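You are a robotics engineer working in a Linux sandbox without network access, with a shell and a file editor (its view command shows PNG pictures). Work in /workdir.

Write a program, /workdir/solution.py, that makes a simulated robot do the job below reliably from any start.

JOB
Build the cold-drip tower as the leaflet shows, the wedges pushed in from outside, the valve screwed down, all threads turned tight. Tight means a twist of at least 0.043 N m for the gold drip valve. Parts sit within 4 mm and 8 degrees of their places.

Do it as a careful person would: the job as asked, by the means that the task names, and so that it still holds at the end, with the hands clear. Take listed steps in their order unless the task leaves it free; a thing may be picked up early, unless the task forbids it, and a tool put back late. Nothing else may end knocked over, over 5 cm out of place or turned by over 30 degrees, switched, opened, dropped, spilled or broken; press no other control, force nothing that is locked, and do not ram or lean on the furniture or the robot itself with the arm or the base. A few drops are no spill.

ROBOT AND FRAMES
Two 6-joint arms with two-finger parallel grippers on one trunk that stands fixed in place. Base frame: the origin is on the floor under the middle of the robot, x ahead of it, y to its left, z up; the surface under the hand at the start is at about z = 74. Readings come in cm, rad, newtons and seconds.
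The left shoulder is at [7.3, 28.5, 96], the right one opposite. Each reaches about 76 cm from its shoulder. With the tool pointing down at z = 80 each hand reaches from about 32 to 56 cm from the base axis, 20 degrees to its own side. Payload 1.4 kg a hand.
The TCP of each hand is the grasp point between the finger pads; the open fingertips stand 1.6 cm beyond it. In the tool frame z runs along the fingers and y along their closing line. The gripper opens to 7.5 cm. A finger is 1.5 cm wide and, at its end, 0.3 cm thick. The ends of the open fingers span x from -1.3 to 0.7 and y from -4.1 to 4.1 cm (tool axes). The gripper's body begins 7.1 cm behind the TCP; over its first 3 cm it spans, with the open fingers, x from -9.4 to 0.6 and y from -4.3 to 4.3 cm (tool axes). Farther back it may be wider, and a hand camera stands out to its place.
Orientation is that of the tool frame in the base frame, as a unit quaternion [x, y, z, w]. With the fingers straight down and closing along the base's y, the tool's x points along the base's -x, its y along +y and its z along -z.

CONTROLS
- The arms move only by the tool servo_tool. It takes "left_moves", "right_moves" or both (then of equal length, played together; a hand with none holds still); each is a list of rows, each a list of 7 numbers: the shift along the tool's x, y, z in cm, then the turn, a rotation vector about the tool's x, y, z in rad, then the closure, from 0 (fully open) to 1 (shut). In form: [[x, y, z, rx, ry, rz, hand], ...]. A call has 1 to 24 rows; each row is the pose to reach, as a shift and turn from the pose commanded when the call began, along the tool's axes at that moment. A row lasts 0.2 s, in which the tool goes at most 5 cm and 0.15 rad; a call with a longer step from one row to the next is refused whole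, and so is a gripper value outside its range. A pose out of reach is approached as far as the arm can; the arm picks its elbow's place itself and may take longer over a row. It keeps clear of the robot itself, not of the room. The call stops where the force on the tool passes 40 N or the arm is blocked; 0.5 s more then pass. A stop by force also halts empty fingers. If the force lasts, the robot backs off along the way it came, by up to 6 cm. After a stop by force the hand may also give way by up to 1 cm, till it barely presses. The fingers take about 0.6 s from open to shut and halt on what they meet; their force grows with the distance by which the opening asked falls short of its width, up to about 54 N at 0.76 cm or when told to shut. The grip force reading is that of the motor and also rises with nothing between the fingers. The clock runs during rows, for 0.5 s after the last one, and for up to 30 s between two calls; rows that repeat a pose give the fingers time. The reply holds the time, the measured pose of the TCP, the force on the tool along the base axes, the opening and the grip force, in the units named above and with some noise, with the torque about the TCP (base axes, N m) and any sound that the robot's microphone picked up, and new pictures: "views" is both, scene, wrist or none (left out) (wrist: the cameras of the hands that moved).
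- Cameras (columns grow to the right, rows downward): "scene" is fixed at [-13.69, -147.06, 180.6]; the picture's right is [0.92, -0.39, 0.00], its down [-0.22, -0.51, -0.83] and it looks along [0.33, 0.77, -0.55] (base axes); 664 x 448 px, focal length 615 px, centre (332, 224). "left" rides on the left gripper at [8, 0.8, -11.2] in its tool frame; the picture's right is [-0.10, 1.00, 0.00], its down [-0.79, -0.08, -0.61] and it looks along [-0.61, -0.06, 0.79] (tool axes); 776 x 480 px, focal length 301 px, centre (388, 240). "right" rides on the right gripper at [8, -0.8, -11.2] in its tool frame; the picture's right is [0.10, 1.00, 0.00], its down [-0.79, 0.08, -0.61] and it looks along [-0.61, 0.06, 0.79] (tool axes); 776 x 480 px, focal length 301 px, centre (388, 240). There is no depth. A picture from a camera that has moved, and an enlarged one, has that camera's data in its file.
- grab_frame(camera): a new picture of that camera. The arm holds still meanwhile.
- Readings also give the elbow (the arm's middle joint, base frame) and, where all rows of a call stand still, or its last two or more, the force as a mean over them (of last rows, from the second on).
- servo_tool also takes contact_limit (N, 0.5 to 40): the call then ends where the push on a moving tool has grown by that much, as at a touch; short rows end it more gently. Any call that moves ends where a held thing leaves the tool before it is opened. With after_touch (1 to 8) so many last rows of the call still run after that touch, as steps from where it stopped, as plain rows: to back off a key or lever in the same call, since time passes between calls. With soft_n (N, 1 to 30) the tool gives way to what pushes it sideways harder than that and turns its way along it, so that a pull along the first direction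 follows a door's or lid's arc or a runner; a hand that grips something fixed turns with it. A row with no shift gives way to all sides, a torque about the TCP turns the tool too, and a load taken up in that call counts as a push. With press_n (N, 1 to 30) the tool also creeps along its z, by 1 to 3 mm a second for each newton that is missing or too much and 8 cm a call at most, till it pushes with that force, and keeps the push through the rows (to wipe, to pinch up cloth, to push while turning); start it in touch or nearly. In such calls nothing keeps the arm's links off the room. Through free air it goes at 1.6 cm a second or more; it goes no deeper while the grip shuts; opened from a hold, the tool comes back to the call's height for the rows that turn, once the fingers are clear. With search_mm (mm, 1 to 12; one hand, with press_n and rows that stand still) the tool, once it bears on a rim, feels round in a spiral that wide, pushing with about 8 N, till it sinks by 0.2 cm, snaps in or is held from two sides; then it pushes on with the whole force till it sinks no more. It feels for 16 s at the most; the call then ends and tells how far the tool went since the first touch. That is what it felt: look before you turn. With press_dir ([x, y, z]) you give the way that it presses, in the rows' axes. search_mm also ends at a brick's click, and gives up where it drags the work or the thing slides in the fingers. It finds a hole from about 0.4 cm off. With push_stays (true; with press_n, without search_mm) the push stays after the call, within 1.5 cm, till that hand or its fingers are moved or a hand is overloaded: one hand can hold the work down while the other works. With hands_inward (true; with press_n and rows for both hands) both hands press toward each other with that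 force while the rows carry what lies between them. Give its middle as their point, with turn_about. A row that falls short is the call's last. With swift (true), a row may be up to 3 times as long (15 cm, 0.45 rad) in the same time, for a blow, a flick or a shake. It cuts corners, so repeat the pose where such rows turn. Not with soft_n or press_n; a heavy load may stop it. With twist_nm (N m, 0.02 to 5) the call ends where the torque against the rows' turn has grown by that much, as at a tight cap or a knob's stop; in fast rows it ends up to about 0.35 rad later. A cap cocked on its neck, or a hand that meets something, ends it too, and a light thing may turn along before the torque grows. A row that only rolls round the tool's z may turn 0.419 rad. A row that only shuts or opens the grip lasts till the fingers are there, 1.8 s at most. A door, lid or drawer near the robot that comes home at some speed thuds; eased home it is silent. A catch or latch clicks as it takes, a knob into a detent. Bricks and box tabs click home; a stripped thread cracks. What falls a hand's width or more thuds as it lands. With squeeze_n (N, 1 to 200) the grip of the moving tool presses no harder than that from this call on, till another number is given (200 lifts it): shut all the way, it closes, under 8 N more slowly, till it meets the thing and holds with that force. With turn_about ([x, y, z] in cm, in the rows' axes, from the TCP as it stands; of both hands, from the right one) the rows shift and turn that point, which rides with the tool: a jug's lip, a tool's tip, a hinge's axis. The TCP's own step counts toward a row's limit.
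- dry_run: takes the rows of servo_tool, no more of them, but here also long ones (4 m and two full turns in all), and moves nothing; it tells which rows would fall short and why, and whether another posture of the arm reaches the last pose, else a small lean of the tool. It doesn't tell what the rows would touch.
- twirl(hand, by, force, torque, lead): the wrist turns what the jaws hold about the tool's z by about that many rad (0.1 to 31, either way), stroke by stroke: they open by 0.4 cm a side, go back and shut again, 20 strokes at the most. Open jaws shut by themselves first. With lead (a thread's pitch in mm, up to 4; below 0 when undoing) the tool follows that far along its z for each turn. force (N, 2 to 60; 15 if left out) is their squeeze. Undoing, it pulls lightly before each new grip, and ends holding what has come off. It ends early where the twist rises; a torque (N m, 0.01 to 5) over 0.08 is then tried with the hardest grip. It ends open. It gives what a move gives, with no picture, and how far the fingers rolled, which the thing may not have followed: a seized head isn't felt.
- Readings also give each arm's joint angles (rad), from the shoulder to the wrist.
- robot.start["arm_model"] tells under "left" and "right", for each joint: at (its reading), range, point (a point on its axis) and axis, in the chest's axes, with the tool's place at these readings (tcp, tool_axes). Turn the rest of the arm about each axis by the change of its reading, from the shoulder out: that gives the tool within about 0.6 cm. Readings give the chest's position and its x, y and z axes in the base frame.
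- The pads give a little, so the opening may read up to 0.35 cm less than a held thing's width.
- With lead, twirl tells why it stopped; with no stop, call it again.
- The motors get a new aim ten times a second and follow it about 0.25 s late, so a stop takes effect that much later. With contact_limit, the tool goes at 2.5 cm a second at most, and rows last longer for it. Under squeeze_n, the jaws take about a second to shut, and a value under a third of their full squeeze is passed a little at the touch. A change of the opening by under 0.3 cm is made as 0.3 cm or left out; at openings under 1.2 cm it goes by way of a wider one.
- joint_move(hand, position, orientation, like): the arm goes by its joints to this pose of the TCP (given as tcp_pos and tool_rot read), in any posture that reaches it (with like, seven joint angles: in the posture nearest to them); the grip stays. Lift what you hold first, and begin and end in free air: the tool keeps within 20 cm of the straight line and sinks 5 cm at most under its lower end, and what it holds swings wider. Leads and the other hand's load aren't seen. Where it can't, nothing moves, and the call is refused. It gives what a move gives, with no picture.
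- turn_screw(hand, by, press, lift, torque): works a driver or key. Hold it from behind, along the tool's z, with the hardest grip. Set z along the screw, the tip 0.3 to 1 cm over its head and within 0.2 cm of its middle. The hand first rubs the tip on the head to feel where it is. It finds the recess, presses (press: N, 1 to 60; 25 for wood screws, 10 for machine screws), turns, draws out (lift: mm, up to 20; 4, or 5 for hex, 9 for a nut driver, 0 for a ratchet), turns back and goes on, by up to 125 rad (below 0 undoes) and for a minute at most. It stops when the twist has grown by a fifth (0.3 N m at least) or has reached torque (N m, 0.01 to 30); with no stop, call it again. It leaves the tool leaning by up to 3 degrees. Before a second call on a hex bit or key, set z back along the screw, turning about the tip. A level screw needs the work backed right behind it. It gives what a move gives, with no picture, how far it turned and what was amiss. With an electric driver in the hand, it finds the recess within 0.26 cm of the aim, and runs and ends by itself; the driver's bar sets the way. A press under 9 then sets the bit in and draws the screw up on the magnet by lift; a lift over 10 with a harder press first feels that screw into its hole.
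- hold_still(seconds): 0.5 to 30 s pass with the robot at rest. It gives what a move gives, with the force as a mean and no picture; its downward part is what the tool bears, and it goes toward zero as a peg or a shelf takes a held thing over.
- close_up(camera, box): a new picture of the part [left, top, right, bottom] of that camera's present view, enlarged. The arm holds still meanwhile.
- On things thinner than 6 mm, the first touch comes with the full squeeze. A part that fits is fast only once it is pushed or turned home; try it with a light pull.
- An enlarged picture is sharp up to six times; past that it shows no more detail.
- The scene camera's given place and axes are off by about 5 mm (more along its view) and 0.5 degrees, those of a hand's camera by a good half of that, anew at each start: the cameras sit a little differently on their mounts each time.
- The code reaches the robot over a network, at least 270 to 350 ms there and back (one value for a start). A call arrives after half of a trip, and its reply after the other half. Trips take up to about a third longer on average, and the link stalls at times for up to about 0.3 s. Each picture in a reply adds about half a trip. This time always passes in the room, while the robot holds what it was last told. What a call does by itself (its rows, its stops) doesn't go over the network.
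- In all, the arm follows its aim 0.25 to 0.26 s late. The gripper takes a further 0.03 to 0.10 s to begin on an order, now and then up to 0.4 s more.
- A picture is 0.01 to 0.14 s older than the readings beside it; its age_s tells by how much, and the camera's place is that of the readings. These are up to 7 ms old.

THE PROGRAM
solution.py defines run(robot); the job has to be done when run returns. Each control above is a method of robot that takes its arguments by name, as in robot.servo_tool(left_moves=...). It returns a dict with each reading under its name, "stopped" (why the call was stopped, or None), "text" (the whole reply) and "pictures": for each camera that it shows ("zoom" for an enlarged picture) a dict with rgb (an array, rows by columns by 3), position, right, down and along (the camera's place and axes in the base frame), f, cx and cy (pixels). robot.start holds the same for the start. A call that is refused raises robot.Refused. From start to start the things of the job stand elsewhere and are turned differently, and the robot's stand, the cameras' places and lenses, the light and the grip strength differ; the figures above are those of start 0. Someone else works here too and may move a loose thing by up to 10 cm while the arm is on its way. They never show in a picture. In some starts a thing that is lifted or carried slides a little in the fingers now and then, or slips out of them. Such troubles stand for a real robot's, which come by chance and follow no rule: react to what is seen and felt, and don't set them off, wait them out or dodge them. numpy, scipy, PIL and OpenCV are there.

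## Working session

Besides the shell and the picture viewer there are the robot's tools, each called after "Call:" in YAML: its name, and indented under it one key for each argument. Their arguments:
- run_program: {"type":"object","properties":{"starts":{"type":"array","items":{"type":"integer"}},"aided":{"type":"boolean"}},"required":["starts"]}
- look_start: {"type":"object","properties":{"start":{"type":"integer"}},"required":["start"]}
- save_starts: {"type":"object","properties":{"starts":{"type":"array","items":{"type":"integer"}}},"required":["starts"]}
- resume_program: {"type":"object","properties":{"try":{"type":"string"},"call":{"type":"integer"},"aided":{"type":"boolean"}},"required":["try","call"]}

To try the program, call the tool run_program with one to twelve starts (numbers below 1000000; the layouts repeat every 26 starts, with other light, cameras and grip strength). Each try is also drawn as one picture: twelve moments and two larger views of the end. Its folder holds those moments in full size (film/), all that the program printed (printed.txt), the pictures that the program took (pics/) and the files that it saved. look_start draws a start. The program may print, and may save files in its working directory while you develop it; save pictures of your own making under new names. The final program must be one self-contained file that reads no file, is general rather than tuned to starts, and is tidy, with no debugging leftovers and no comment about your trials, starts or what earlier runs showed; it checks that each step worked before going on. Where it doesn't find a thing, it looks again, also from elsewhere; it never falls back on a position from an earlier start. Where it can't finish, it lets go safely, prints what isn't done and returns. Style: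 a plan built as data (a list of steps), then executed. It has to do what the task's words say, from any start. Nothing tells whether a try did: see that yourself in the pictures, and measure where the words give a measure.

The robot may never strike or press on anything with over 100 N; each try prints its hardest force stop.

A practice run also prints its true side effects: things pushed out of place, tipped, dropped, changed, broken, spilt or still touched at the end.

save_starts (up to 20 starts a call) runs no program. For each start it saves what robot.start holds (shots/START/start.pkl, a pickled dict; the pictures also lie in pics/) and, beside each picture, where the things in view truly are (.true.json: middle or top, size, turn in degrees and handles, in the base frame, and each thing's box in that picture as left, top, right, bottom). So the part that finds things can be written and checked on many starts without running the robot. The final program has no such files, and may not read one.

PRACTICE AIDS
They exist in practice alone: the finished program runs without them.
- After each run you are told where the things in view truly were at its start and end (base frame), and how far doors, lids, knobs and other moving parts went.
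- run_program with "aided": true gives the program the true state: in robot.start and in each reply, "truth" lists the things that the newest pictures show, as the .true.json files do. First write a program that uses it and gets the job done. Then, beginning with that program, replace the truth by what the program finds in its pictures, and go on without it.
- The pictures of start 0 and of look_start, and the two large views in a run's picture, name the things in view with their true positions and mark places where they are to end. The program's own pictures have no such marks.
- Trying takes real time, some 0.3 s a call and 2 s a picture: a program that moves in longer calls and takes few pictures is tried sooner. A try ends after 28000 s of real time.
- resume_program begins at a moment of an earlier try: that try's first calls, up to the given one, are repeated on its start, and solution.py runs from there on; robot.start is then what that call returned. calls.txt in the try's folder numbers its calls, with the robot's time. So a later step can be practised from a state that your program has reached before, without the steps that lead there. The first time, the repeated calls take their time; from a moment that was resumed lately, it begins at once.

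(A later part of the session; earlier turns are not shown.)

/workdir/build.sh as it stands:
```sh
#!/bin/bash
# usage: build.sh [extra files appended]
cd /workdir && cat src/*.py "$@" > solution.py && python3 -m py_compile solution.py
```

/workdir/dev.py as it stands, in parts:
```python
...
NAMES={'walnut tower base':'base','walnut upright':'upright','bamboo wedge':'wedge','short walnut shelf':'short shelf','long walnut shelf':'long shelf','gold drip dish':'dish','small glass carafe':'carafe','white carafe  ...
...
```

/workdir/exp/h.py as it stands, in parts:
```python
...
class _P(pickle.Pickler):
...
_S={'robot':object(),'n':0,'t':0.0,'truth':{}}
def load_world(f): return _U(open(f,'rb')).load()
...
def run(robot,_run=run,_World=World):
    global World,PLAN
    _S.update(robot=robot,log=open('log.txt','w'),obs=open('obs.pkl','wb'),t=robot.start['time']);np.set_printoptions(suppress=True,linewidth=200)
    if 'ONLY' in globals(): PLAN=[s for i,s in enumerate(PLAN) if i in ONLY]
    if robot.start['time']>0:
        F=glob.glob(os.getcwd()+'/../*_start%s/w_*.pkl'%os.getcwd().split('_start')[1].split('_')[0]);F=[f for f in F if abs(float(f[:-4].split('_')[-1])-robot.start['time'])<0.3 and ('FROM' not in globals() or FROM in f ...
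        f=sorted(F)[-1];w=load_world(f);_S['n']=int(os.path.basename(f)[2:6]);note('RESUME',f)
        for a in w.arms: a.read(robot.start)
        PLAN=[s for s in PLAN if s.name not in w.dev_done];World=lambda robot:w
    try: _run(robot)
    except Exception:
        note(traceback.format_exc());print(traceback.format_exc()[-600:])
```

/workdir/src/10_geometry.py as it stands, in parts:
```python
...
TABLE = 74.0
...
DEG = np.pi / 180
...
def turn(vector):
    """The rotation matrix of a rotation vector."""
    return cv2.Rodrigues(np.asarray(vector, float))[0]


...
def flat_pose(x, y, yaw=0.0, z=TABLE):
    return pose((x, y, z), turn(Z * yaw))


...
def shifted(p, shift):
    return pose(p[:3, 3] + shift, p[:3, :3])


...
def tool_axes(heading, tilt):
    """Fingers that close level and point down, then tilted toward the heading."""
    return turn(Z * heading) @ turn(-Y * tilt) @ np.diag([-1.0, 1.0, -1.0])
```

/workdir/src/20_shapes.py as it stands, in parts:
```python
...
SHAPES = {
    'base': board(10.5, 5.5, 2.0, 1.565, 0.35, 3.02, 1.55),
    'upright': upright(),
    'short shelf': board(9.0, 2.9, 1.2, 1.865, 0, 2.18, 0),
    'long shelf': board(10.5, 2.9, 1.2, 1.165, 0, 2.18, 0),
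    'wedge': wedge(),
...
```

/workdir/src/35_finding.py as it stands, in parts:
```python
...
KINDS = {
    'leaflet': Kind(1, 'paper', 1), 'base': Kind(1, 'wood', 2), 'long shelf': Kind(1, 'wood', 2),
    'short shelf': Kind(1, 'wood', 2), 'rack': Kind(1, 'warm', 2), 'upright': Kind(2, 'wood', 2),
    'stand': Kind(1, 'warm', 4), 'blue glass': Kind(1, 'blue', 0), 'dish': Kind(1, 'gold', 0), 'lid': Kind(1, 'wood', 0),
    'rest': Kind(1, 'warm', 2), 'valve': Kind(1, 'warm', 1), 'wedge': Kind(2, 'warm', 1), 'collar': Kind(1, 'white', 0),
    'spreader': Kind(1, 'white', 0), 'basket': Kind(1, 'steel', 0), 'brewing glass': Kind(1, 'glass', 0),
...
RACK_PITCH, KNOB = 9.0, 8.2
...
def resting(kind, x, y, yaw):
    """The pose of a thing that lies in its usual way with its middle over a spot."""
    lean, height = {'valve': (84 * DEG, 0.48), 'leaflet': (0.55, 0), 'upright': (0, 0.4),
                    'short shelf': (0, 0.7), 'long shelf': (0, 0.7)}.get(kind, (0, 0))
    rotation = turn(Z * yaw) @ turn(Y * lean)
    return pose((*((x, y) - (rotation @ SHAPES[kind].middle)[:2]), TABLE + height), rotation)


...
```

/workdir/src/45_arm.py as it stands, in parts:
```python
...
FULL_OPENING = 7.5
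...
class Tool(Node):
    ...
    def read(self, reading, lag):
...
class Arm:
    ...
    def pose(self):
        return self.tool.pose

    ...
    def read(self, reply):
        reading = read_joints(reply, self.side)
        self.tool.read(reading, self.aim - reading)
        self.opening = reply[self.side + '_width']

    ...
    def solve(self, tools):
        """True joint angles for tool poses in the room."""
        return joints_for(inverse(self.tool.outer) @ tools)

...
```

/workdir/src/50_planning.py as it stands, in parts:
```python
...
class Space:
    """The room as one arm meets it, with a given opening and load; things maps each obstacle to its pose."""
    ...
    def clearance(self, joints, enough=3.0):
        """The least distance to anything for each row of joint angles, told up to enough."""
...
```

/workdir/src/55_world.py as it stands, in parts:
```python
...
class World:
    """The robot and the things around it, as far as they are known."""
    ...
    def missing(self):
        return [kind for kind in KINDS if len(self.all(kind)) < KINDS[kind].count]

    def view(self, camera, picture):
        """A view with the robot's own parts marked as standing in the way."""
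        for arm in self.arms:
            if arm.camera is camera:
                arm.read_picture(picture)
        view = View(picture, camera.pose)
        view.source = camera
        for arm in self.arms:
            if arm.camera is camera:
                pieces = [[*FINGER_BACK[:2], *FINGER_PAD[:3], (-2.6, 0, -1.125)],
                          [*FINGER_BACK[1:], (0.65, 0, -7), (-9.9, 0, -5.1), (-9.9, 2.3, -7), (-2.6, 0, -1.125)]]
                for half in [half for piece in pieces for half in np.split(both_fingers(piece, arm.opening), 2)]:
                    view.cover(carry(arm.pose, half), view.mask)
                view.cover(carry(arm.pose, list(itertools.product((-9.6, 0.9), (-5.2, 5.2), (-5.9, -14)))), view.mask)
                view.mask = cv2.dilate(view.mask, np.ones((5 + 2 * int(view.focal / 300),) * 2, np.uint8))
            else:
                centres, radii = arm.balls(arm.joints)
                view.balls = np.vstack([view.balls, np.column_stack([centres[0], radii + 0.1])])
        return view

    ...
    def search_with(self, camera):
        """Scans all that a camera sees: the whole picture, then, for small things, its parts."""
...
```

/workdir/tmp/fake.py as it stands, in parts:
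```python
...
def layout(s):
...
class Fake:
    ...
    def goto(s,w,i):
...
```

Call:
run_program:
  starts: [0,4,5,7,10,13,15,16,17,18]

```text
start 0: the program ran to its end; ended at 6 s after 7 calls; force stops 0; side effects: none; picture: runs/017_start0/film.png
truly, at the start (base frame, cm): walnut tower base middle [41.1, -10.5, 75.0], turned -86.0 degrees; walnut upright middle [51.2, 18.8, 86.3], turned -83.0 degrees; bamboo wedge middle [30.2, 1.9, 74.9], turned -21.0 degrees; walnut upright middle [52.2, 9.9, 86.3], turned -83.0 degrees; bamboo wedge middle [28.6, -9.2, 74.9], turned -147.0 degrees; short walnut shelf middle [29.6, 19.9, 75.8], turned -99.0 degrees; long walnut shelf middle [38.5, 18.5, 75.8], turned -99.0 degrees; gold drip dish middle [27.1, -26.9, 74.7], turned -69.0 degrees; small glass carafe middle [58.2, -38.7, 77.1], turned 125.0 degrees; white carafe collar middle [43.8, -56.0, 74.9], turned -94.0 degrees; short brewing glass middle [58.2, -18.3, 76.6], turned 128.0 degrees; steel tea basket middle [23.1, -36.3, 76.3], turned -24.0 degrees; white drip spreader middle [47.8, -38.4, 75.0], turned -154.0 degrees; tall blue water glass middle [47.4, -28.7, 77.7], turned -14.0 degrees; round walnut lid middle [26.1, -46.2, 74.8], turned -21.0 degrees; gold drip valve middle [38.3, -31.4, 74.8], turned -129.0 degrees
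truly, at the end (base frame, cm): walnut tower base middle [41.1, -10.5, 75.0], turned -86.0 degrees; walnut upright middle [51.2, 18.8, 86.3], turned -83.0 degrees; bamboo wedge middle [30.2, 1.9, 74.9], turned -21.0 degrees; walnut upright middle [52.2, 9.9, 86.3], turned -83.0 degrees; bamboo wedge middle [28.6, -9.2, 74.9], turned -147.0 degrees; short walnut shelf middle [29.6, 19.9, 75.8], turned -99.0 degrees; long walnut shelf middle [38.5, 18.5, 75.8], turned -99.0 degrees; gold drip dish middle [27.1, -26.9, 74.7], turned -69.0 degrees; small glass carafe middle [58.2, -38.7, 77.1], turned 125.0 degrees; white carafe collar middle [43.8, -56.0, 74.9], turned -94.0 degrees; short brewing glass middle [58.2, -18.3, 76.6], turned 128.0 degrees; steel tea basket middle [23.1, -36.3, 76.3], turned -24.0 degrees; white drip spreader middle [47.8, -38.4, 75.0], turned -154.0 degrees; tall blue water glass middle [47.4, -28.7, 77.7], turned -14.0 degrees; round walnut lid middle [26.1, -46.2, 74.8], turned -21.0 degrees; gold drip valve middle [38.3, -31.4, 74.8], turned -129.0 degrees
eros((1, 3)), self.explained(view))
                                                                      ~~~~~~~~~~~~~~^^^^^^
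  File "solution.py", line 1350, in explained
    cv2.circle(taken, np.clip(pixel, -2e4, 2e4).astype(int).tolist(), int(radius * view.focal / depth), 1, -1)
    ~~~~~~~~~~^^^^^^^^^^^^^^^^^^^^^^^^^^^^^^^^^^^^^^^^^^^^^^^^^^^^^^^^^^^^^^^^^^^^^^^^^^^^^^^^^^^^^^^^^^^^^^^^
cv2.error: OpenCV(4.12.0) /io/opencv/modules/imgproc/src/drawing.cpp:1912: error: (-215:Assertion failed) radius >= 0 && thickness <= MAX_THICKNESS && 0 <= shift && shift <= XY_SHIFT in function 'circle'

start 4: the program ran to its end; ended at 6 s after 7 calls; force stops 0; side effects: none; picture: runs/017_start4/film.png
truly, at the start (base frame, cm): walnut tower base middle [53.6, -1.3, 75.0], turned 90.0 degrees; walnut upright middle [56.8, 31.2, 86.3], turned -60.0 degrees; bamboo wedge middle [36.3, 18.1, 74.9], turned 166.0 degrees; walnut upright middle [61.2, 23.3, 86.3], turned -60.0 degrees; bamboo wedge middle [39.1, -12.2, 74.9], turned -45.0 degrees; short walnut shelf middle [32.3, 35.7, 75.7], turned 87.0 degrees; long walnut shelf middle [45.2, 33.0, 75.5], turned -101.0 degrees; gold drip dish middle [41.8, 6.0, 74.7], turned -103.0 degrees; small glass carafe middle [28.6, -28.4, 77.1], turned 96.0 degrees; white carafe collar middle [59.0, -46.9, 74.9], turned -91.0 degrees; short brewing glass middle [36.8, -30.7, 76.6], turned -122.0 degrees; steel tea basket middle [57.6, -16.4, 76.3], turned -175.0 degrees; white drip spreader middle [29.3, -12.9, 75.0], turned 11.0 degrees; tall blue water glass middle [48.9, -21.3, 77.7], turned 24.0 degrees; round walnut lid middle [30.0, 0.7, 74.8], turned -25.0 degrees; gold drip valve middle [42.4, -48.7, 74.8], turned 116.0 degrees
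truly, at the end (base frame, cm): walnut tower base middle [53.6, -1.3, 75.0], turned 90.0 degrees; walnut upright middle [56.8, 31.2, 86.3], turned -60.0 degrees; bamboo wedge middle [36.3, 18.1, 74.9], turned 166.0 degrees; walnut upright middle [61.2, 23.3, 86.3], turned -60.0 degrees; bamboo wedge middle [39.1, -12.2, 74.9], turned -45.0 degrees; short walnut shelf middle [32.3, 35.7, 75.7], turned 87.0 degrees; long walnut shelf middle [45.2, 33.0, 75.5], turned -101.0 degrees; gold drip dish middle [41.8, 6.0, 74.7], turned -103.0 degrees; small glass carafe middle [28.6, -28.4, 77.1], turned 96.0 degrees; white carafe collar middle [59.0, -46.9, 74.9], turned -91.0 degrees; short brewing glass middle [36.8, -30.7, 76.6], turned -122.0 degrees; steel tea basket middle [57.6, -16.4, 76.3], turned -175.0 degrees; white drip spreader middle [29.3, -12.9, 75.0], turned 11.0 degrees; tall blue water glass middle [48.9, -21.3, 77.7], turned 24.0 degrees; round walnut lid middle [30.0, 0.7, 74.8], turned -25.0 degrees; gold drip valve middle [42.4, -48.7, 74.8], turned 116.0 degrees
eros((1, 3)), self.explained(view))
                                                                      ~~~~~~~~~~~~~~^^^^^^
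  File "solution.py", line 1350, in explained
    cv2.circle(taken, np.clip(pixel, -2e4, 2e4).astype(int).tolist(), int(radius * view.focal / depth), 1, -1)
    ~~~~~~~~~~^^^^^^^^^^^^^^^^^^^^^^^^^^^^^^^^^^^^^^^^^^^^^^^^^^^^^^^^^^^^^^^^^^^^^^^^^^^^^^^^^^^^^^^^^^^^^^^^
cv2.error: OpenCV(4.12.0) /io/opencv/modules/imgproc/src/drawing.cpp:1912: error: (-215:Assertion failed) radius >= 0 && thickness <= MAX_THICKNESS && 0 <= shift && shift <= XY_SHIFT in function 'circle'

start 5: the program ran to its end; ended at 6 s after 6 calls; force stops 0; side effects: none; picture: runs/017_start5/film.png
truly, at the start (base frame, cm): walnut tower base middle [47.6, -22.0, 75.0], turned -90.0 degrees; walnut upright middle [64.2, 14.0, 86.3], turned -114.0 degrees; bamboo wedge middle [58.0, -21.1, 74.9], turned -76.0 degrees; walnut upright middle [60.5, 5.7, 86.3], turned -114.0 degrees; bamboo wedge middle [38.4, -7.6, 74.9], turned -75.0 degrees; short walnut shelf middle [33.5, 7.5, 75.8], turned -93.0 degrees; long walnut shelf middle [43.4, 28.3, 74.6], turned 22.0 degrees; gold drip dish middle [38.9, -40.1, 74.7], turned 146.0 degrees; small glass carafe middle [34.4, -54.8, 77.1], turned 46.0 degrees; white carafe collar middle [42.4, -52.7, 74.9], turned -163.0 degrees; short brewing glass middle [26.2, -34.6, 76.6], turned 105.0 degrees; steel tea basket middle [32.4, -20.4, 76.3], turned -152.0 degrees; white drip spreader middle [61.4, -30.9, 75.0], turned -115.0 degrees; tall blue water glass middle [47.5, -72.5, 77.7], turned 76.0 degrees; round walnut lid middle [52.6, -39.8, 74.8], turned 21.0 degrees; gold drip valve middle [65.5, -54.7, 74.8], turned -16.0 degrees
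truly, at the end (base frame, cm): walnut tower base middle [47.6, -22.0, 75.0], turned -90.0 degrees; walnut upright middle [64.2, 14.0, 86.3], turned -114.0 degrees; bamboo wedge middle [58.0, -21.1, 74.9], turned -76.0 degrees; walnut upright middle [60.5, 5.7, 86.3], turned -114.0 degrees; bamboo wedge middle [38.4, -7.6, 74.9], turned -75.0 degrees; short walnut shelf middle [33.5, 7.5, 75.8], turned -93.0 degrees; long walnut shelf middle [43.4, 28.3, 74.6], turned 22.0 degrees; gold drip dish middle [38.9, -40.1, 74.7], turned 146.0 degrees; small glass carafe middle [34.4, -54.8, 77.1], turned 46.0 degrees; white carafe collar middle [42.4, -52.7, 74.9], turned -163.0 degrees; short brewing glass middle [26.2, -34.6, 76.6], turned 105.0 degrees; steel tea basket middle [32.4, -20.4, 76.3], turned -152.0 degrees; white drip spreader middle [61.4, -30.9, 75.0], turned -115.0 degrees; tall blue water glass middle [47.5, -72.5, 77.7], turned 76.0 degrees; round walnut lid middle [52.6, -39.8, 74.8], turned 21.0 degrees; gold drip valve middle [65.5, -54.7, 74.8], turned -16.0 degrees
eros((1, 3)), self.explained(view))
                                                                      ~~~~~~~~~~~~~~^^^^^^
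  File "solution.py", line 1350, in explained
    cv2.circle(taken, np.clip(pixel, -2e4, 2e4).astype(int).tolist(), int(radius * view.focal / depth), 1, -1)
    ~~~~~~~~~~^^^^^^^^^^^^^^^^^^^^^^^^^^^^^^^^^^^^^^^^^^^^^^^^^^^^^^^^^^^^^^^^^^^^^^^^^^^^^^^^^^^^^^^^^^^^^^^^
cv2.error: OpenCV(4.12.0) /io/opencv/modules/imgproc/src/drawing.cpp:1912: error: (-215:Assertion failed) radius >= 0 && thickness <= MAX_THICKNESS && 0 <= shift && shift <= XY_SHIFT in function 'circle'

start 7: the program ran to its end; ended at 6 s after 7 calls; force stops 0; side effects: none; picture: runs/017_start7/film.png
truly, at the start (base frame, cm): walnut tower base middle [47.2, -14.8, 75.0], turned -93.0 degrees; walnut upright middle [62.3, 27.0, 86.3], turned -62.0 degrees; bamboo wedge middle [32.6, -14.8, 74.9], turned 115.0 degrees; walnut upright middle [66.5, 19.0, 86.3], turned -62.0 degrees; bamboo wedge middle [57.5, -15.5, 74.9], turned -165.0 degrees; short walnut shelf middle [33.3, 4.2, 75.5], turned 99.0 degrees; long walnut shelf middle [33.1, 30.7, 74.6], turned 101.0 degrees; gold drip dish middle [55.5, 1.5, 74.7], turned 173.0 degrees; small glass carafe middle [28.8, -44.0, 77.1], turned -19.0 degrees; white carafe collar middle [29.3, -31.8, 74.9], turned 30.0 degrees; short brewing glass middle [50.6, -38.5, 76.6], turned 159.0 degrees; steel tea basket middle [60.4, -32.3, 76.3], turned 47.0 degrees; white drip spreader middle [39.4, -57.7, 75.0], turned -109.0 degrees; tall blue water glass middle [29.1, -22.8, 77.7], turned 50.0 degrees; round walnut lid middle [38.9, -38.5, 74.8], turned -51.0 degrees; gold drip valve middle [28.1, -52.5, 74.8], turned -163.0 degrees
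truly, at the end (base frame, cm): walnut tower base middle [47.2, -14.8, 75.0], turned -93.0 degrees; walnut upright middle [62.3, 27.0, 86.3], turned -62.0 degrees; bamboo wedge middle [32.6, -14.8, 74.9], turned 115.0 degrees; walnut upright middle [66.5, 19.0, 86.3], turned -62.0 degrees; bamboo wedge middle [57.5, -15.5, 74.9], turned -165.0 degrees; short walnut shelf middle [33.3, 4.2, 75.5], turned 99.0 degrees; long walnut shelf middle [33.1, 30.7, 74.6], turned 101.0 degrees; gold drip dish middle [55.5, 1.5, 74.7], turned 173.0 degrees; small glass carafe middle [28.8, -44.0, 77.1], turned -19.0 degrees; white carafe collar middle [29.3, -31.8, 74.9], turned 30.0 degrees; short brewing glass middle [50.6, -38.5, 76.6], turned 159.0 degrees; steel tea basket middle [60.4, -32.3, 76.3], turned 47.0 degrees; white drip spreader middle [39.4, -57.7, 75.0], turned -109.0 degrees; tall blue water glass middle [29.1, -22.8, 77.7], turned 50.0 degrees; round walnut lid middle [38.9, -38.5, 74.8], turned -51.0 degrees; gold drip valve middle [28.1, -52.5, 74.8], turned -163.0 degrees
eros((1, 3)), self.explained(view))
                                                                      ~~~~~~~~~~~~~~^^^^^^
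  File "solution.py", line 1350, in explained
    cv2.circle(taken, np.clip(pixel, -2e4, 2e4).astype(int).tolist(), int(radius * view.focal / depth), 1, -1)
    ~~~~~~~~~~^^^^^^^^^^^^^^^^^^^^^^^^^^^^^^^^^^^^^^^^^^^^^^^^^^^^^^^^^^^^^^^^^^^^^^^^^^^^^^^^^^^^^^^^^^^^^^^^
cv2.error: OpenCV(4.12.0) /io/opencv/modules/imgproc/src/drawing.cpp:1912: error: (-215:Assertion failed) radius >= 0 && thickness <= MAX_THICKNESS && 0 <= shift && shift <= XY_SHIFT in function 'circle'

start 10: the program ran to its end; ended at 5 s after 6 calls; force stops 0; side effects: none; picture: runs/017_start10/film.png
truly, at the start (base frame, cm): walnut tower base middle [44.1, -8.9, 75.0], turned 152.0 degrees; walnut upright middle [51.6, 21.8, 86.3], turned -83.0 degrees; bamboo wedge middle [26.5, -9.2, 74.9], turned 177.0 degrees; walnut upright middle [52.7, 12.8, 86.3], turned -83.0 degrees; bamboo wedge middle [51.7, -26.2, 74.9], turned 39.0 degrees; short walnut shelf middle [23.7, 9.7, 75.6], turned -110.0 degrees; long walnut shelf middle [38.4, 20.7, 75.4], turned -114.0 degrees; gold drip dish middle [36.7, -40.2, 74.7], turned -45.0 degrees; small glass carafe middle [20.6, -46.3, 77.1], turned -168.0 degrees; white carafe collar middle [52.2, -64.7, 74.9], turned -100.0 degrees; short brewing glass middle [44.8, -30.0, 76.6], turned -89.0 degrees; steel tea basket middle [58.7, -44.1, 76.3], turned -2.0 degrees; white drip spreader middle [40.5, -49.6, 75.0], turned -157.0 degrees; tall blue water glass middle [28.4, -26.9, 77.7], turned 106.0 degrees; round walnut lid middle [32.5, -59.1, 74.8], turned 170.0 degrees; gold drip valve middle [54.4, -34.0, 74.8], turned -105.0 degrees
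truly, at the end (base frame, cm): walnut tower base middle [44.1, -8.9, 75.0], turned 152.0 degrees; walnut upright middle [51.6, 21.8, 86.3], turned -83.0 degrees; bamboo wedge middle [26.5, -9.2, 74.9], turned 177.0 degrees; walnut upright middle [52.7, 12.8, 86.3], turned -83.0 degrees; bamboo wedge middle [51.7, -26.2, 74.9], turned 39.0 degrees; short walnut shelf middle [23.7, 9.7, 75.6], turned -110.0 degrees; long walnut shelf middle [38.4, 20.7, 75.4], turned -114.0 degrees; gold drip dish middle [36.7, -40.2, 74.7], turned -45.0 degrees; small glass carafe middle [20.6, -46.3, 77.1], turned -168.0 degrees; white carafe collar middle [52.2, -64.7, 74.9], turned -100.0 degrees; short brewing glass middle [44.8, -30.0, 76.6], turned -89.0 degrees; steel tea basket middle [58.7, -44.1, 76.3], turned -2.0 degrees; white drip spreader middle [40.5, -49.6, 75.0], turned -157.0 degrees; tall blue water glass middle [28.4, -26.9, 77.7], turned 106.0 degrees; round walnut lid middle [32.5, -59.1, 74.8], turned 170.0 degrees; gold drip valve middle [54.4, -34.0, 74.8], turned -105.0 degrees
eros((1, 3)), self.explained(view))
                                                                      ~~~~~~~~~~~~~~^^^^^^
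  File "solution.py", line 1350, in explained
    cv2.circle(taken, np.clip(pixel, -2e4, 2e4).astype(int).tolist(), int(radius * view.focal / depth), 1, -1)
    ~~~~~~~~~~^^^^^^^^^^^^^^^^^^^^^^^^^^^^^^^^^^^^^^^^^^^^^^^^^^^^^^^^^^^^^^^^^^^^^^^^^^^^^^^^^^^^^^^^^^^^^^^^
cv2.error: OpenCV(4.12.0) /io/opencv/modules/imgproc/src/drawing.cpp:1912: error: (-215:Assertion failed) radius >= 0 && thickness <= MAX_THICKNESS && 0 <= shift && shift <= XY_SHIFT in function 'circle'

start 13: the program ran to its end; ended at 5 s after 6 calls; force stops 0; side effects: none; picture: runs/017_start13/film.png
truly, at the start (base frame, cm): walnut tower base middle [33.7, -12.0, 75.0], turned -9.0 degrees; walnut upright middle [59.1, 23.2, 86.3], turned -129.0 degrees; bamboo wedge middle [26.1, -1.1, 74.9], turned 16.0 degrees; walnut upright middle [53.5, 16.2, 86.3], turned -129.0 degrees; bamboo wedge middle [49.4, -11.3, 74.9], turned 151.0 degrees; short walnut shelf middle [29.7, 17.7, 75.8], turned -104.0 degrees; long walnut shelf middle [41.0, 12.0, 75.8], turned -105.0 degrees; gold drip dish middle [50.8, -42.9, 74.7], turned 90.0 degrees; small glass carafe middle [28.9, -41.4, 77.1], turned -71.0 degrees; white carafe collar middle [35.6, -52.9, 74.9], turned -97.0 degrees; short brewing glass middle [25.0, -25.6, 76.6], turned 28.0 degrees; steel tea basket middle [39.7, -44.3, 76.3], turned -90.0 degrees; white drip spreader middle [59.0, -54.7, 75.0], turned -127.0 degrees; tall blue water glass middle [48.5, -33.6, 77.7], turned 11.0 degrees; round walnut lid middle [32.8, -65.2, 74.8], turned 73.0 degrees; gold drip valve middle [53.3, -18.2, 74.8], turned 123.0 degrees
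truly, at the end (base frame, cm): walnut tower base middle [33.7, -12.0, 75.0], turned -9.0 degrees; walnut upright middle [59.1, 23.2, 86.3], turned -129.0 degrees; bamboo wedge middle [26.1, -1.1, 74.9], turned 16.0 degrees; walnut upright middle [53.5, 16.2, 86.3], turned -129.0 degrees; bamboo wedge middle [49.4, -11.3, 74.9], turned 151.0 degrees; short walnut shelf middle [29.7, 17.7, 75.8], turned -104.0 degrees; long walnut shelf middle [41.0, 12.0, 75.8], turned -105.0 degrees; gold drip dish middle [50.8, -42.9, 74.7], turned 90.0 degrees; small glass carafe middle [28.9, -41.4, 77.1], turned -71.0 degrees; white carafe collar middle [35.6, -52.9, 74.9], turned -97.0 degrees; short brewing glass middle [25.0, -25.6, 76.6], turned 28.0 degrees; steel tea basket middle [39.7, -44.3, 76.3], turned -90.0 degrees; white drip spreader middle [59.0, -54.7, 75.0], turned -127.0 degrees; tall blue water glass middle [48.5, -33.6, 77.7], turned 11.0 degrees; round walnut lid middle [32.8, -65.2, 74.8], turned 73.0 degrees; gold drip valve middle [53.3, -18.2, 74.8], turned 123.0 degrees
eros((1, 3)), self.explained(view))
                                                                      ~~~~~~~~~~~~~~^^^^^^
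  File "solution.py", line 1350, in explained
    cv2.circle(taken, np.clip(pixel, -2e4, 2e4).astype(int).tolist(), int(radius * view.focal / depth), 1, -1)
    ~~~~~~~~~~^^^^^^^^^^^^^^^^^^^^^^^^^^^^^^^^^^^^^^^^^^^^^^^^^^^^^^^^^^^^^^^^^^^^^^^^^^^^^^^^^^^^^^^^^^^^^^^^
cv2.error: OpenCV(4.12.0) /io/opencv/modules/imgproc/src/drawing.cpp:1912: error: (-215:Assertion failed) radius >= 0 && thickness <= MAX_THICKNESS && 0 <= shift && shift <= XY_SHIFT in function 'circle'

start 15: the program ran to its end; ended at 6 s after 7 calls; force stops 0; side effects: none; picture: runs/017_start15/film.png
truly, at the start (base frame, cm): walnut tower base middle [45.2, 3.7, 75.0], turned -175.0 degrees; walnut upright middle [61.2, 44.6, 86.3], turned -69.0 degrees; bamboo wedge middle [44.6, -17.5, 74.9], turned 179.0 degrees; walnut upright middle [64.4, 36.2, 86.3], turned -69.0 degrees; bamboo wedge middle [29.5, 9.2, 74.9], turned 14.0 degrees; short walnut shelf middle [29.8, 39.1, 75.5], turned -95.0 degrees; long walnut shelf middle [37.8, 30.7, 75.8], turned -95.0 degrees; gold drip dish middle [46.9, -40.5, 74.7], turned -139.0 degrees; small glass carafe middle [31.1, -33.5, 77.1], turned 14.0 degrees; white carafe collar middle [26.5, -25.7, 74.9], turned 71.0 degrees; short brewing glass middle [34.9, -22.8, 76.6], turned -124.0 degrees; steel tea basket middle [54.2, -12.9, 76.3], turned -131.0 degrees; white drip spreader middle [68.2, -34.4, 75.0], turned 35.0 degrees; tall blue water glass middle [46.9, 19.5, 77.7], turned -154.0 degrees; round walnut lid middle [33.9, -12.9, 74.8], turned -178.0 degrees; gold drip valve middle [40.8, -38.9, 74.8], turned -108.0 degrees
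truly, at the end (base frame, cm): walnut tower base middle [45.2, 3.7, 75.0], turned -175.0 degrees; walnut upright middle [61.2, 44.6, 86.3], turned -69.0 degrees; bamboo wedge middle [44.6, -17.5, 74.9], turned 179.0 degrees; walnut upright middle [64.4, 36.2, 86.3], turned -69.0 degrees; bamboo wedge middle [29.5, 9.2, 74.9], turned 14.0 degrees; short walnut shelf middle [29.8, 39.1, 75.5], turned -95.0 degrees; long walnut shelf middle [37.8, 30.7, 75.8], turned -95.0 degrees; gold drip dish middle [46.9, -40.5, 74.7], turned -139.0 degrees; small glass carafe middle [31.1, -33.5, 77.1], turned 14.0 degrees; white carafe collar middle [26.5, -25.7, 74.9], turned 71.0 degrees; short brewing glass middle [34.9, -22.8, 76.6], turned -124.0 degrees; steel tea basket middle [54.2, -12.9, 76.3], turned -131.0 degrees; white drip spreader middle [68.2, -34.4, 75.0], turned 35.0 degrees; tall blue water glass middle [46.9, 19.5, 77.7], turned -154.0 degrees; round walnut lid middle [33.9, -12.9, 74.8], turned -178.0 degrees; gold drip valve middle [40.8, -38.9, 74.8], turned -108.0 degrees
eros((1, 3)), self.explained(view))
                                                                      ~~~~~~~~~~~~~~^^^^^^
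  File "solution.py", line 1350, in explained
    cv2.circle(taken, np.clip(pixel, -2e4, 2e4).astype(int).tolist(), int(radius * view.focal / depth), 1, -1)
    ~~~~~~~~~~^^^^^^^^^^^^^^^^^^^^^^^^^^^^^^^^^^^^^^^^^^^^^^^^^^^^^^^^^^^^^^^^^^^^^^^^^^^^^^^^^^^^^^^^^^^^^^^^
cv2.error: OpenCV(4.12.0) /io/opencv/modules/imgproc/src/drawing.cpp:1912: error: (-215:Assertion failed) radius >= 0 && thickness <= MAX_THICKNESS && 0 <= shift && shift <= XY_SHIFT in function 'circle'

start 16: the program ran to its end; ended at 6 s after 6 calls; force stops 0; side effects: none; picture: runs/017_start16/film.png
truly, at the start (base frame, cm): walnut tower base middle [43.2, -8.2, 75.0], turned 32.0 degrees; walnut upright middle [56.3, 17.0, 86.3], turned -92.0 degrees; bamboo wedge middle [27.3, -6.5, 74.9], turned 108.0 degrees; walnut upright middle [56.0, 8.0, 86.3], turned -92.0 degrees; bamboo wedge middle [59.3, -24.3, 74.9], turned 124.0 degrees; short walnut shelf middle [30.6, 15.6, 75.5], turned -103.0 degrees; long walnut shelf middle [44.1, 21.2, 75.8], turned -77.0 degrees; gold drip dish middle [28.5, -51.9, 74.7], turned -28.0 degrees; small glass carafe middle [25.8, -26.3, 77.1], turned -159.0 degrees; white carafe collar middle [51.3, -52.3, 74.9], turned 46.0 degrees; short brewing glass middle [37.5, -24.9, 76.6], turned 133.0 degrees; steel tea basket middle [48.0, -24.7, 76.3], turned 14.0 degrees; white drip spreader middle [37.6, -38.5, 75.0], turned 30.0 degrees; tall blue water glass middle [63.9, -36.2, 77.7], turned -59.0 degrees; round walnut lid middle [59.9, -2.6, 74.8], turned 12.0 degrees; gold drip valve middle [49.7, -37.6, 75.3], turned 60.0 degrees
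truly, at the end (base frame, cm): walnut tower base middle [43.2, -8.2, 75.0], turned 32.0 degrees; walnut upright middle [56.3, 17.0, 86.3], turned -92.0 degrees; bamboo wedge middle [27.3, -6.5, 74.9], turned 108.0 degrees; walnut upright middle [56.0, 8.0, 86.3], turned -92.0 degrees; bamboo wedge middle [59.3, -24.3, 74.9], turned 124.0 degrees; short walnut shelf middle [30.6, 15.6, 75.5], turned -103.0 degrees; long walnut shelf middle [44.1, 21.2, 75.8], turned -77.0 degrees; gold drip dish middle [28.5, -51.9, 74.7], turned -28.0 degrees; small glass carafe middle [25.8, -26.3, 77.1], turned -159.0 degrees; white carafe collar middle [51.3, -52.3, 74.9], turned 46.0 degrees; short brewing glass middle [37.5, -24.9, 76.6], turned 133.0 degrees; steel tea basket middle [48.0, -24.7, 76.3], turned 14.0 degrees; white drip spreader middle [37.6, -38.5, 75.0], turned 30.0 degrees; tall blue water glass middle [63.9, -36.2, 77.7], turned -59.0 degrees; round walnut lid middle [59.9, -2.6, 74.8], turned 12.0 degrees; gold drip valve middle [49.7, -37.6, 75.3], turned 60.0 degrees
eros((1, 3)), self.explained(view))
                                                                      ~~~~~~~~~~~~~~^^^^^^
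  File "solution.py", line 1350, in explained
    cv2.circle(taken, np.clip(pixel, -2e4, 2e4).astype(int).tolist(), int(radius * view.focal / depth), 1, -1)
    ~~~~~~~~~~^^^^^^^^^^^^^^^^^^^^^^^^^^^^^^^^^^^^^^^^^^^^^^^^^^^^^^^^^^^^^^^^^^^^^^^^^^^^^^^^^^^^^^^^^^^^^^^^
cv2.error: OpenCV(4.12.0) /io/opencv/modules/imgproc/src/drawing.cpp:1912: error: (-215:Assertion failed) radius >= 0 && thickness <= MAX_THICKNESS && 0 <= shift && shift <= XY_SHIFT in function 'circle'

start 17: the program ran to its end; ended at 5 s after 6 calls; force stops 0; side effects: none; picture: runs/017_start17/film.png
truly, at the start (base frame, cm): walnut tower base middle [38.7, -11.0, 75.0], turned -172.0 degrees; walnut upright middle [63.3, 31.7, 86.3], turned -96.0 degrees; bamboo wedge middle [35.9, 11.4, 74.9], turned 154.0 degrees; walnut upright middle [62.4, 22.8, 86.3], turned -96.0 degrees; bamboo wedge middle [44.4, 8.4, 74.9], turned -69.0 degrees; short walnut shelf middle [24.8, 7.2, 75.3], turned -107.0 degrees; long walnut shelf middle [45.3, 30.8, 74.6], turned 131.0 degrees; gold drip dish middle [39.1, -40.6, 74.7], turned -78.0 degrees; small glass carafe middle [29.1, -41.0, 77.1], turned 160.0 degrees; white carafe collar middle [65.3, -42.8, 74.9], turned -134.0 degrees; short brewing glass middle [29.4, -25.4, 76.6], turned 59.0 degrees; steel tea basket middle [53.4, -24.6, 76.3], turned -50.0 degrees; white drip spreader middle [40.1, -51.3, 75.0], turned 27.0 degrees; tall blue water glass middle [43.8, -24.7, 77.7], turned -155.0 degrees; round walnut lid middle [58.0, -52.1, 74.8], turned -137.0 degrees; gold drip valve middle [38.3, -32.7, 74.8], turned -141.0 degrees
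truly, at the end (base frame, cm): walnut tower base middle [38.7, -11.0, 75.0], turned -172.0 degrees; walnut upright middle [63.3, 31.7, 86.3], turned -96.0 degrees; bamboo wedge middle [35.9, 11.4, 74.9], turned 154.0 degrees; walnut upright middle [62.4, 22.8, 86.3], turned -96.0 degrees; bamboo wedge middle [44.4, 8.4, 74.9], turned -69.0 degrees; short walnut shelf middle [24.8, 7.2, 75.3], turned -107.0 degrees; long walnut shelf middle [45.3, 30.8, 74.6], turned 131.0 degrees; gold drip dish middle [39.1, -40.6, 74.7], turned -78.0 degrees; small glass carafe middle [29.1, -41.0, 77.1], turned 160.0 degrees; white carafe collar middle [65.3, -42.8, 74.9], turned -134.0 degrees; short brewing glass middle [29.4, -25.4, 76.6], turned 59.0 degrees; steel tea basket middle [53.4, -24.6, 76.3], turned -50.0 degrees; white drip spreader middle [40.1, -51.3, 75.0], turned 27.0 degrees; tall blue water glass middle [43.8, -24.7, 77.7], turned -155.0 degrees; round walnut lid middle [58.0, -52.1, 74.8], turned -137.0 degrees; gold drip valve middle [38.3, -32.7, 74.8], turned -141.0 degrees
eros((1, 3)), self.explained(view))
                                                                      ~~~~~~~~~~~~~~^^^^^^
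  File "solution.py", line 1350, in explained
    cv2.circle(taken, np.clip(pixel, -2e4, 2e4).astype(int).tolist(), int(radius * view.focal / depth), 1, -1)
    ~~~~~~~~~~^^^^^^^^^^^^^^^^^^^^^^^^^^^^^^^^^^^^^^^^^^^^^^^^^^^^^^^^^^^^^^^^^^^^^^^^^^^^^^^^^^^^^^^^^^^^^^^^
cv2.error: OpenCV(4.12.0) /io/opencv/modules/imgproc/src/drawing.cpp:1912: error: (-215:Assertion failed) radius >= 0 && thickness <= MAX_THICKNESS && 0 <= shift && shift <= XY_SHIFT in function 'circle'

start 18: the program ran to its end; ended at 5 s after 6 calls; force stops 0; side effects: none; picture: runs/017_start18/film.png
truly, at the start (base frame, cm): walnut tower base middle [44.0, -19.4, 75.0], turned -173.0 degrees; walnut upright middle [61.3, 26.4, 86.3], turned -114.0 degrees; bamboo wedge middle [36.4, -4.7, 74.9], turned -13.0 degrees; walnut upright middle [57.6, 18.2, 86.3], turned -114.0 degrees; bamboo wedge middle [43.0, -8.3, 74.9], turned -112.0 degrees; short walnut shelf middle [25.4, 18.5, 75.8], turned -108.0 degrees; long walnut shelf middle [44.4, 24.2, 75.3], turned -108.0 degrees; gold drip dish middle [47.3, -34.3, 74.7], turned -43.0 degrees; small glass carafe middle [37.4, -34.3, 77.1], turned -152.0 degrees; white carafe collar middle [26.3, -35.1, 74.9], turned 59.0 degrees; short brewing glass middle [54.8, -7.1, 76.6], turned 134.0 degrees; steel tea basket middle [24.5, -49.1, 76.3], turned -62.0 degrees; white drip spreader middle [64.6, -46.5, 75.0], turned 8.0 degrees; tall blue water glass middle [56.9, -34.9, 77.7], turned -1.0 degrees; round walnut lid middle [43.8, -61.1, 74.8], turned 68.0 degrees; gold drip valve middle [56.7, -56.3, 74.8], turned 21.0 degrees
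truly, at the end (base frame, cm): walnut tower base middle [44.0, -19.4, 75.0], turned -173.0 degrees; walnut upright middle [61.3, 26.4, 86.3], turned -114.0 degrees; bamboo wedge middle [36.4, -4.7, 74.9], turned -13.0 degrees; walnut upright middle [57.6, 18.2, 86.3], turned -114.0 degrees; bamboo wedge middle [43.0, -8.3, 74.9], turned -112.0 degrees; short walnut shelf middle [25.4, 18.5, 75.8], turned -108.0 degrees; long walnut shelf middle [44.4, 24.2, 75.3], turned -108.0 degrees; gold drip dish middle [47.3, -34.3, 74.7], turned -43.0 degrees; small glass carafe middle [37.4, -34.3, 77.1], turned -152.0 degrees; white carafe collar middle [26.3, -35.1, 74.9], turned 59.0 degrees; short brewing glass middle [54.8, -7.1, 76.6], turned 134.0 degrees; steel tea basket middle [24.5, -49.1, 76.3], turned -62.0 degrees; white drip spreader middle [64.6, -46.5, 75.0], turned 8.0 degrees; tall blue water glass middle [56.9, -34.9, 77.7], turned -1.0 degrees; round walnut lid middle [43.8, -61.1, 74.8], turned 68.0 degrees; gold drip valve middle [56.7, -56.3, 74.8], turned 21.0 degrees
eros((1, 3)), self.explained(view))
                                                                      ~~~~~~~~~~~~~~^^^^^^
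  File "solution.py", line 1350, in explained
    cv2.circle(taken, np.clip(pixel, -2e4, 2e4).astype(int).tolist(), int(radius * view.focal / depth), 1, -1)
    ~~~~~~~~~~^^^^^^^^^^^^^^^^^^^^^^^^^^^^^^^^^^^^^^^^^^^^^^^^^^^^^^^^^^^^^^^^^^^^^^^^^^^^^^^^^^^^^^^^^^^^^^^^
cv2.error: OpenCV(4.12.0) /io/opencv/modules/imgproc/src/drawing.cpp:1912: error: (-215:Assertion failed) radius >= 0 && thickness <= MAX_THICKNESS && 0 <= shift && shift <= XY_SHIFT in function 'circle'
```

```bash
cd /workdir && rm -rf runs/017_* && sed -i 's/np.column_stack(\[centres\[0\], radii + 0.1\])/np.column_stack([centres[0], np.maximum(radii, 0.3) + 0.1])/' src/55_world.py && sed -i 's/print(traceback.format_exc()\[-600:\])/print("EXC")/' exp/h.py && ./build.sh exp/h.py
```

```text
(no output)
```

Call:
run_program:
  starts: [0]

```text
start 0: the program ran to its end; ended at 134 s after 128 calls; force stops 0; side effects: none; picture: runs/018_start0/film.png
truly, at the start (base frame, cm): walnut tower base middle [41.1, -10.5, 75.0], turned -86.0 degrees; walnut upright middle [51.2, 18.8, 86.3], turned -83.0 degrees; bamboo wedge middle [30.2, 1.9, 74.9], turned -21.0 degrees; walnut upright middle [52.2, 9.9, 86.3], turned -83.0 degrees; bamboo wedge middle [28.6, -9.2, 74.9], turned -147.0 degrees; short walnut shelf middle [29.6, 19.9, 75.8], turned -99.0 degrees; long walnut shelf middle [38.5, 18.5, 75.8], turned -99.0 degrees; gold drip dish middle [27.1, -26.9, 74.7], turned -69.0 degrees; small glass carafe middle [58.2, -38.7, 77.1], turned 125.0 degrees; white carafe collar middle [43.8, -56.0, 74.9], turned -94.0 degrees; short brewing glass middle [58.2, -18.3, 76.6], turned 128.0 degrees; steel tea basket middle [23.1, -36.3, 76.3], turned -24.0 degrees; white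 drip spreader middle [47.8, -38.4, 75.0], turned -154.0 degrees; tall blue water glass middle [47.4, -28.7, 77.7], turned -14.0 degrees; round walnut lid middle [26.1, -46.2, 74.8], turned -21.0 degrees; gold drip valve middle [38.3, -31.4, 74.8], turned -129.0 degrees
truly, at the end (base frame, cm): walnut tower base middle [41.1, -10.5, 75.0], turned -86.0 degrees; walnut upright middle [51.2, 18.8, 86.3], turned -83.0 degrees; bamboo wedge middle [30.2, 1.9, 74.9], turned -21.0 degrees; walnut upright middle [52.2, 9.9, 86.3], turned -83.0 degrees; bamboo wedge middle [28.6, -9.2, 74.9], turned -147.0 degrees; short walnut shelf middle [29.6, 19.9, 75.8], turned -99.0 degrees; long walnut shelf middle [38.5, 18.5, 75.8], turned -99.0 degrees; gold drip dish middle [27.1, -26.9, 74.7], turned -69.0 degrees; small glass carafe middle [58.2, -38.7, 77.1], turned 125.0 degrees; white carafe collar middle [43.8, -56.0, 74.9], turned -94.0 degrees; short brewing glass middle [58.2, -18.3, 76.6], turned 128.0 degrees; steel tea basket middle [23.1, -36.3, 76.3], turned -24.0 degrees; white drip spreader middle [47.8, -38.4, 75.0], turned -154.0 degrees; tall blue water glass middle [47.4, -28.7, 77.7], turned -14.0 degrees; round walnut lid middle [26.1, -46.2, 74.8], turned -21.0 degrees; gold drip valve middle [38.3, -31.4, 74.8], turned -129.0 degrees
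```

```bash
cd /workdir && cat runs/018_start0/log.txt && cat > tmp/lw.py <<'EOF'
exec(open('/workdir/tmp/fake.py').read())
exec(open('/workdir/exp/h.py').read().split("def note")[0])
def records(d):
    out=[];f=open(d+'/obs.pkl','rb')
    while True:
        try: out.append(pickle.load(f))
        except Exception: return out
def truth_of(n): return [(NAMES[t['name']],np.array(t['centre']),t) for t in layout(n%26) if t['name'] in NAMES]
EOF
cat > tmp/q1.py <<'EOF'
exec(open('/workdir/tmp/lw.py').read())
for d in sys.argv[1:]:
    w=load_world(sorted(glob.glob(d+'/w_*'))[0]);n=int(d.split('start')[1]);T=truth_of(n)
    E=[(t.kind,min((t.middle-m for k,m,_ in T if k==t.kind),key=np.linalg.norm)) for t in w.things if any(k==t.kind for k,_,_ in T)]
    m=np.median([e for _,e in E],0)
    print(n,'missing',w.missing(),'shift',m.round(2),[(k,(e-m).round(1).tolist()) for k,e in E if np.linalg.norm(e-m)>.5],'j3',[round(a.tool.errors[0,3],3) for a in w.arms],open(d+'/log.txt').read().split('\n')[-2].split()[::2][:1],open(d+'/log.txt').read().split()[-1])
EOF
python3 tmp/q1.py runs/018_start0
```

```text
   0    0.0 STEP look over the table
 128  134.2 SNAP look over the table cpu 21
0 missing ['rest'] shift [-0.03  0.66  0.02] [] j3 [np.float64(0.029), np.float64(-0.022)] ['128'] 21
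```

```bash
cd /workdir && cat > src/52_grasps.py <<'EOF'


# ---------------------------------------------------------------- ways to hold the parts, and their seats

Grasp = namedtuple('Grasp', 'tool width cost')
Grasp.__doc__ = "The tool's pose in a part's frame, the part's width there, and a penalty."
PAD = np.array([0.1, 0, 1.0])
TILTS = (-15, 0, 10, 20, 30, 38, 45, 50)
STANDOFF = 5.0


def pinch(point, heading, tilt, width, cost=0.0):
    axes = tool_axes(heading * DEG, tilt * DEG)
    return Grasp(pose(point - axes @ PAD, axes), width, cost)


def pinches(lowest, width, tilts=TILTS, x=0.0, headings=(0,), cost=0.0):
    """Grasps whose fingertips come down to a height on the part; those that show it from aside are preferred."""
    return [pinch((x, 0, lowest + 0.6 * np.cos(tilt * DEG) + 0.55 * np.sin(abs(tilt) * DEG)), heading, tilt, width,
                  cost + abs(tilt - 25) / 100) for tilt in tilts for heading in headings]


GRASPS = {
    'base': pinches(0.7, 2.63, TILTS[1:7], x=9.19, headings=(90, -90)),
    'upright': [pinch((0, 0, height), 90, tilt, 1.2) for height, tilt in ((19.5, 10), (19, 25), (17.5, 40), (16, 55), (14, 70), (13, 85))],
    'short shelf': pinches(0.25, 5.8, (0, 4, 8), x=-4.5) + pinches(0.25, 5.8, (20, 35, 45), x=-3.0)
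    + pinches(0.3, 5.8, (47, 50), x=-8.3, cost=0.5),
    'long shelf': pinches(0.25, 5.8, TILTS[:7]) + pinches(0.25, 5.8, TILTS[1:7], x=-3.5, cost=0.3),
    'wedge': pinches(0.3, 1.6, x=-0.95) + pinches(0.3, 1.6, TILTS[:5], x=-1.25, headings=(180,), cost=0.3),
    'dish': pinches(0.62, 5.8),
    'carafe': pinches(2.3, 5.0),
    'collar': pinches(0.7, 4.8),
    'brewing glass': pinches(3.4, 5.6, TILTS + (60,)),
    'basket': pinches(3.9, 5.6, TILTS + (60,)),
    'spreader': pinches(0.65, 1.56),
    'blue glass': pinches(4.2, 5.6, TILTS + (60,)),
    'lid': pinches(0.8, 5.6),
    'valve': [pinch(KNOB * Z, 0, tilt, 2.6) for tilt in (60, 72, 84, 96, 108, 120, 130, -45, -60, -75, -90)],
}
SQUEEZES = {'base': 60, 'upright': 35, 'short shelf': 45, 'long shelf': 45}

Seat = namedtuple('Seat', 'name kind on local gates way short', defaults=(Z, 0.0))
Seat.__doc__ = """A part's place: its pose in the frames of the parts it sits on, and the way out of it.  Each gate is a
distance along that way where the fit gets narrower, with the error that may be left there; short is where it is let go."""


def seat_pose(seat, poses, out=0.0):
    """The pose of a part some way out of its seat; poses maps the names of the parts in place to their poses."""
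    ends = [poses[name] @ seat.local @ pose(out * seat.way) for name in seat.on] or [seat.local @ pose(out * seat.way)]
    if len(ends) == 1:
        return ends[0]
    a, b = (end[:3, 3] for end in ends)
    return pose((a + b) / 2, turn(Z * np.arctan2(b[1] - a[1], b[0] - a[0])))


def on_table(kind, x, y, yaw):
    where = resting(kind, x, y, yaw)
    where[2, 3] = TABLE if kind != 'valve' else where[2, 3]
    return Seat('the table', kind, (), where, ((0.3, 0.4),), where[2, :3])


def turns_of(kind):
    """The turns about its own axis that leave a part as it was."""
    count = 24 if SHAPES[kind].round else KINDS[kind].turns
    return np.array([flat_pose(0, 0, 2 * np.pi * i / count, 0) for i in range(count)])


def opening_for(grasp, kind, letting_go=False):
    return min(grasp.width + (0.8 if letting_go or kind == 'base' else 1.5), FULL_OPENING)


def backed(tools, distance):
    return tools @ pose(-distance * Z)


def grasp_costs(arm, kind, grasps, stations, things, letting_go=False):
    """What each grasp and turn costs for a part that passes some poses and is taken or left at the first of them.

    things maps obstacles to their poses."""
    tools = np.array(stations) @ (turns_of(kind) @ np.array([grasp.tool for grasp in grasps])[:, None])[:, :, None]
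    joints = arm.solve(np.concatenate([tools, backed(tools[:, :, :1], STANDOFF / 2), backed(tools[:, :, :1], STANDOFF)], 2))
    margin, room = arm.margin(joints).min(2), np.full(tools.shape[:2], -1.0)
    for i, grasp in enumerate(grasps):
        possible = margin[i] > -0.05
        if possible.any():
            space = Space(arm, things, opening_for(grasp, kind, letting_go))
            room[i, possible] = space.clearance(joints[i, possible], 1.5).reshape(possible.sum(), -1).min(1)
    return 6 * np.exp(-np.maximum(room, -1) / 0.35) + 4 * np.exp(-np.maximum(margin, -0.2) / 0.06) + [[grasp.cost / 2] for grasp in grasps]


def taking_costs(arm, thing, where, things):
    return grasp_costs(arm, thing.kind, GRASPS[thing.kind], [where, shifted(where, 3 * Z)], things)


def giving_costs(arm, seat, poses, things, grasps=None):
    stations = [seat_pose(seat, poses, out) for out in np.linspace(seat.short, seat.gates[0][0] + 0.6, 3)]
    return grasp_costs(arm, seat.kind, grasps or GRASPS[seat.kind], stations, things, letting_go=True)


Move = namedtuple('Move', 'cost arm grasp turn')
TOO_COSTLY = 7.0


def best_move(arms, kind, taking, giving):
    """The best arm, grasp and turn to take a part with, from each arm's costs at the two ends."""
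    totals = np.array([a.min(1) + b.min(1) for a, b in zip(taking, giving)])
    side, grasp = np.unravel_index(totals.argmin(), totals.shape)
    return Move(totals.min(), arms[side], GRASPS[kind][grasp], turns_of(kind)[taking[side][grasp].argmin()])
EOF
cat > tmp/mkw.py <<'EOF'
exec(open('/workdir/tmp/lw.py').read())
from multiprocessing import Pool
os.makedirs('tmp/W',exist_ok=True)
def job(s):
    R=Fake(s);w=World(R);_S['robot']=R
    for i in [0,5,6,1,2,7,3,8,4]:
        R.goto(w,i);cam=w.scene if i==0 else [a for a in w.arms if a.side==R.o['cam']][0].camera
        w.search_with(cam)
    _P(open('tmp/W/%d.pkl'%s,'wb')).dump(w);return s,w.missing(),[round(a.tool.errors[0,3],3) for a in w.arms]
with Pool(2) as p: print(p.map(job,[1,2,3,6,8,9,11,12,14,19],1))
EOF
python3 tmp/mkw.py && cp runs/018_start0/w_* tmp/W/0.pkl
```

```text
[(1, [], [np.float64(-0.016), np.float64(0.045)]), (2, [], [np.float64(0.027), np.float64(-0.014)]), (3, [], [np.float64(-0.05), np.float64(0.029)]), (6, [], [np.float64(0.01), np.float64(0.044)]), (8, [], [np.float64(-0.032), np.float64(-0.091)]), (9, ['rest', 'wedge'], [np.float64(0.004), np.float64(-0.035)]), (11, [], [np.float64(-0.002), np.float64(-0.044)]), (12, [], [np.float64(0.057), np.float64(0.02)]), (14, [], [np.float64(-0.046), np.float64(0.015)]), (19, [], [np.float64(0.02), np.float64(-0.005)])]
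```

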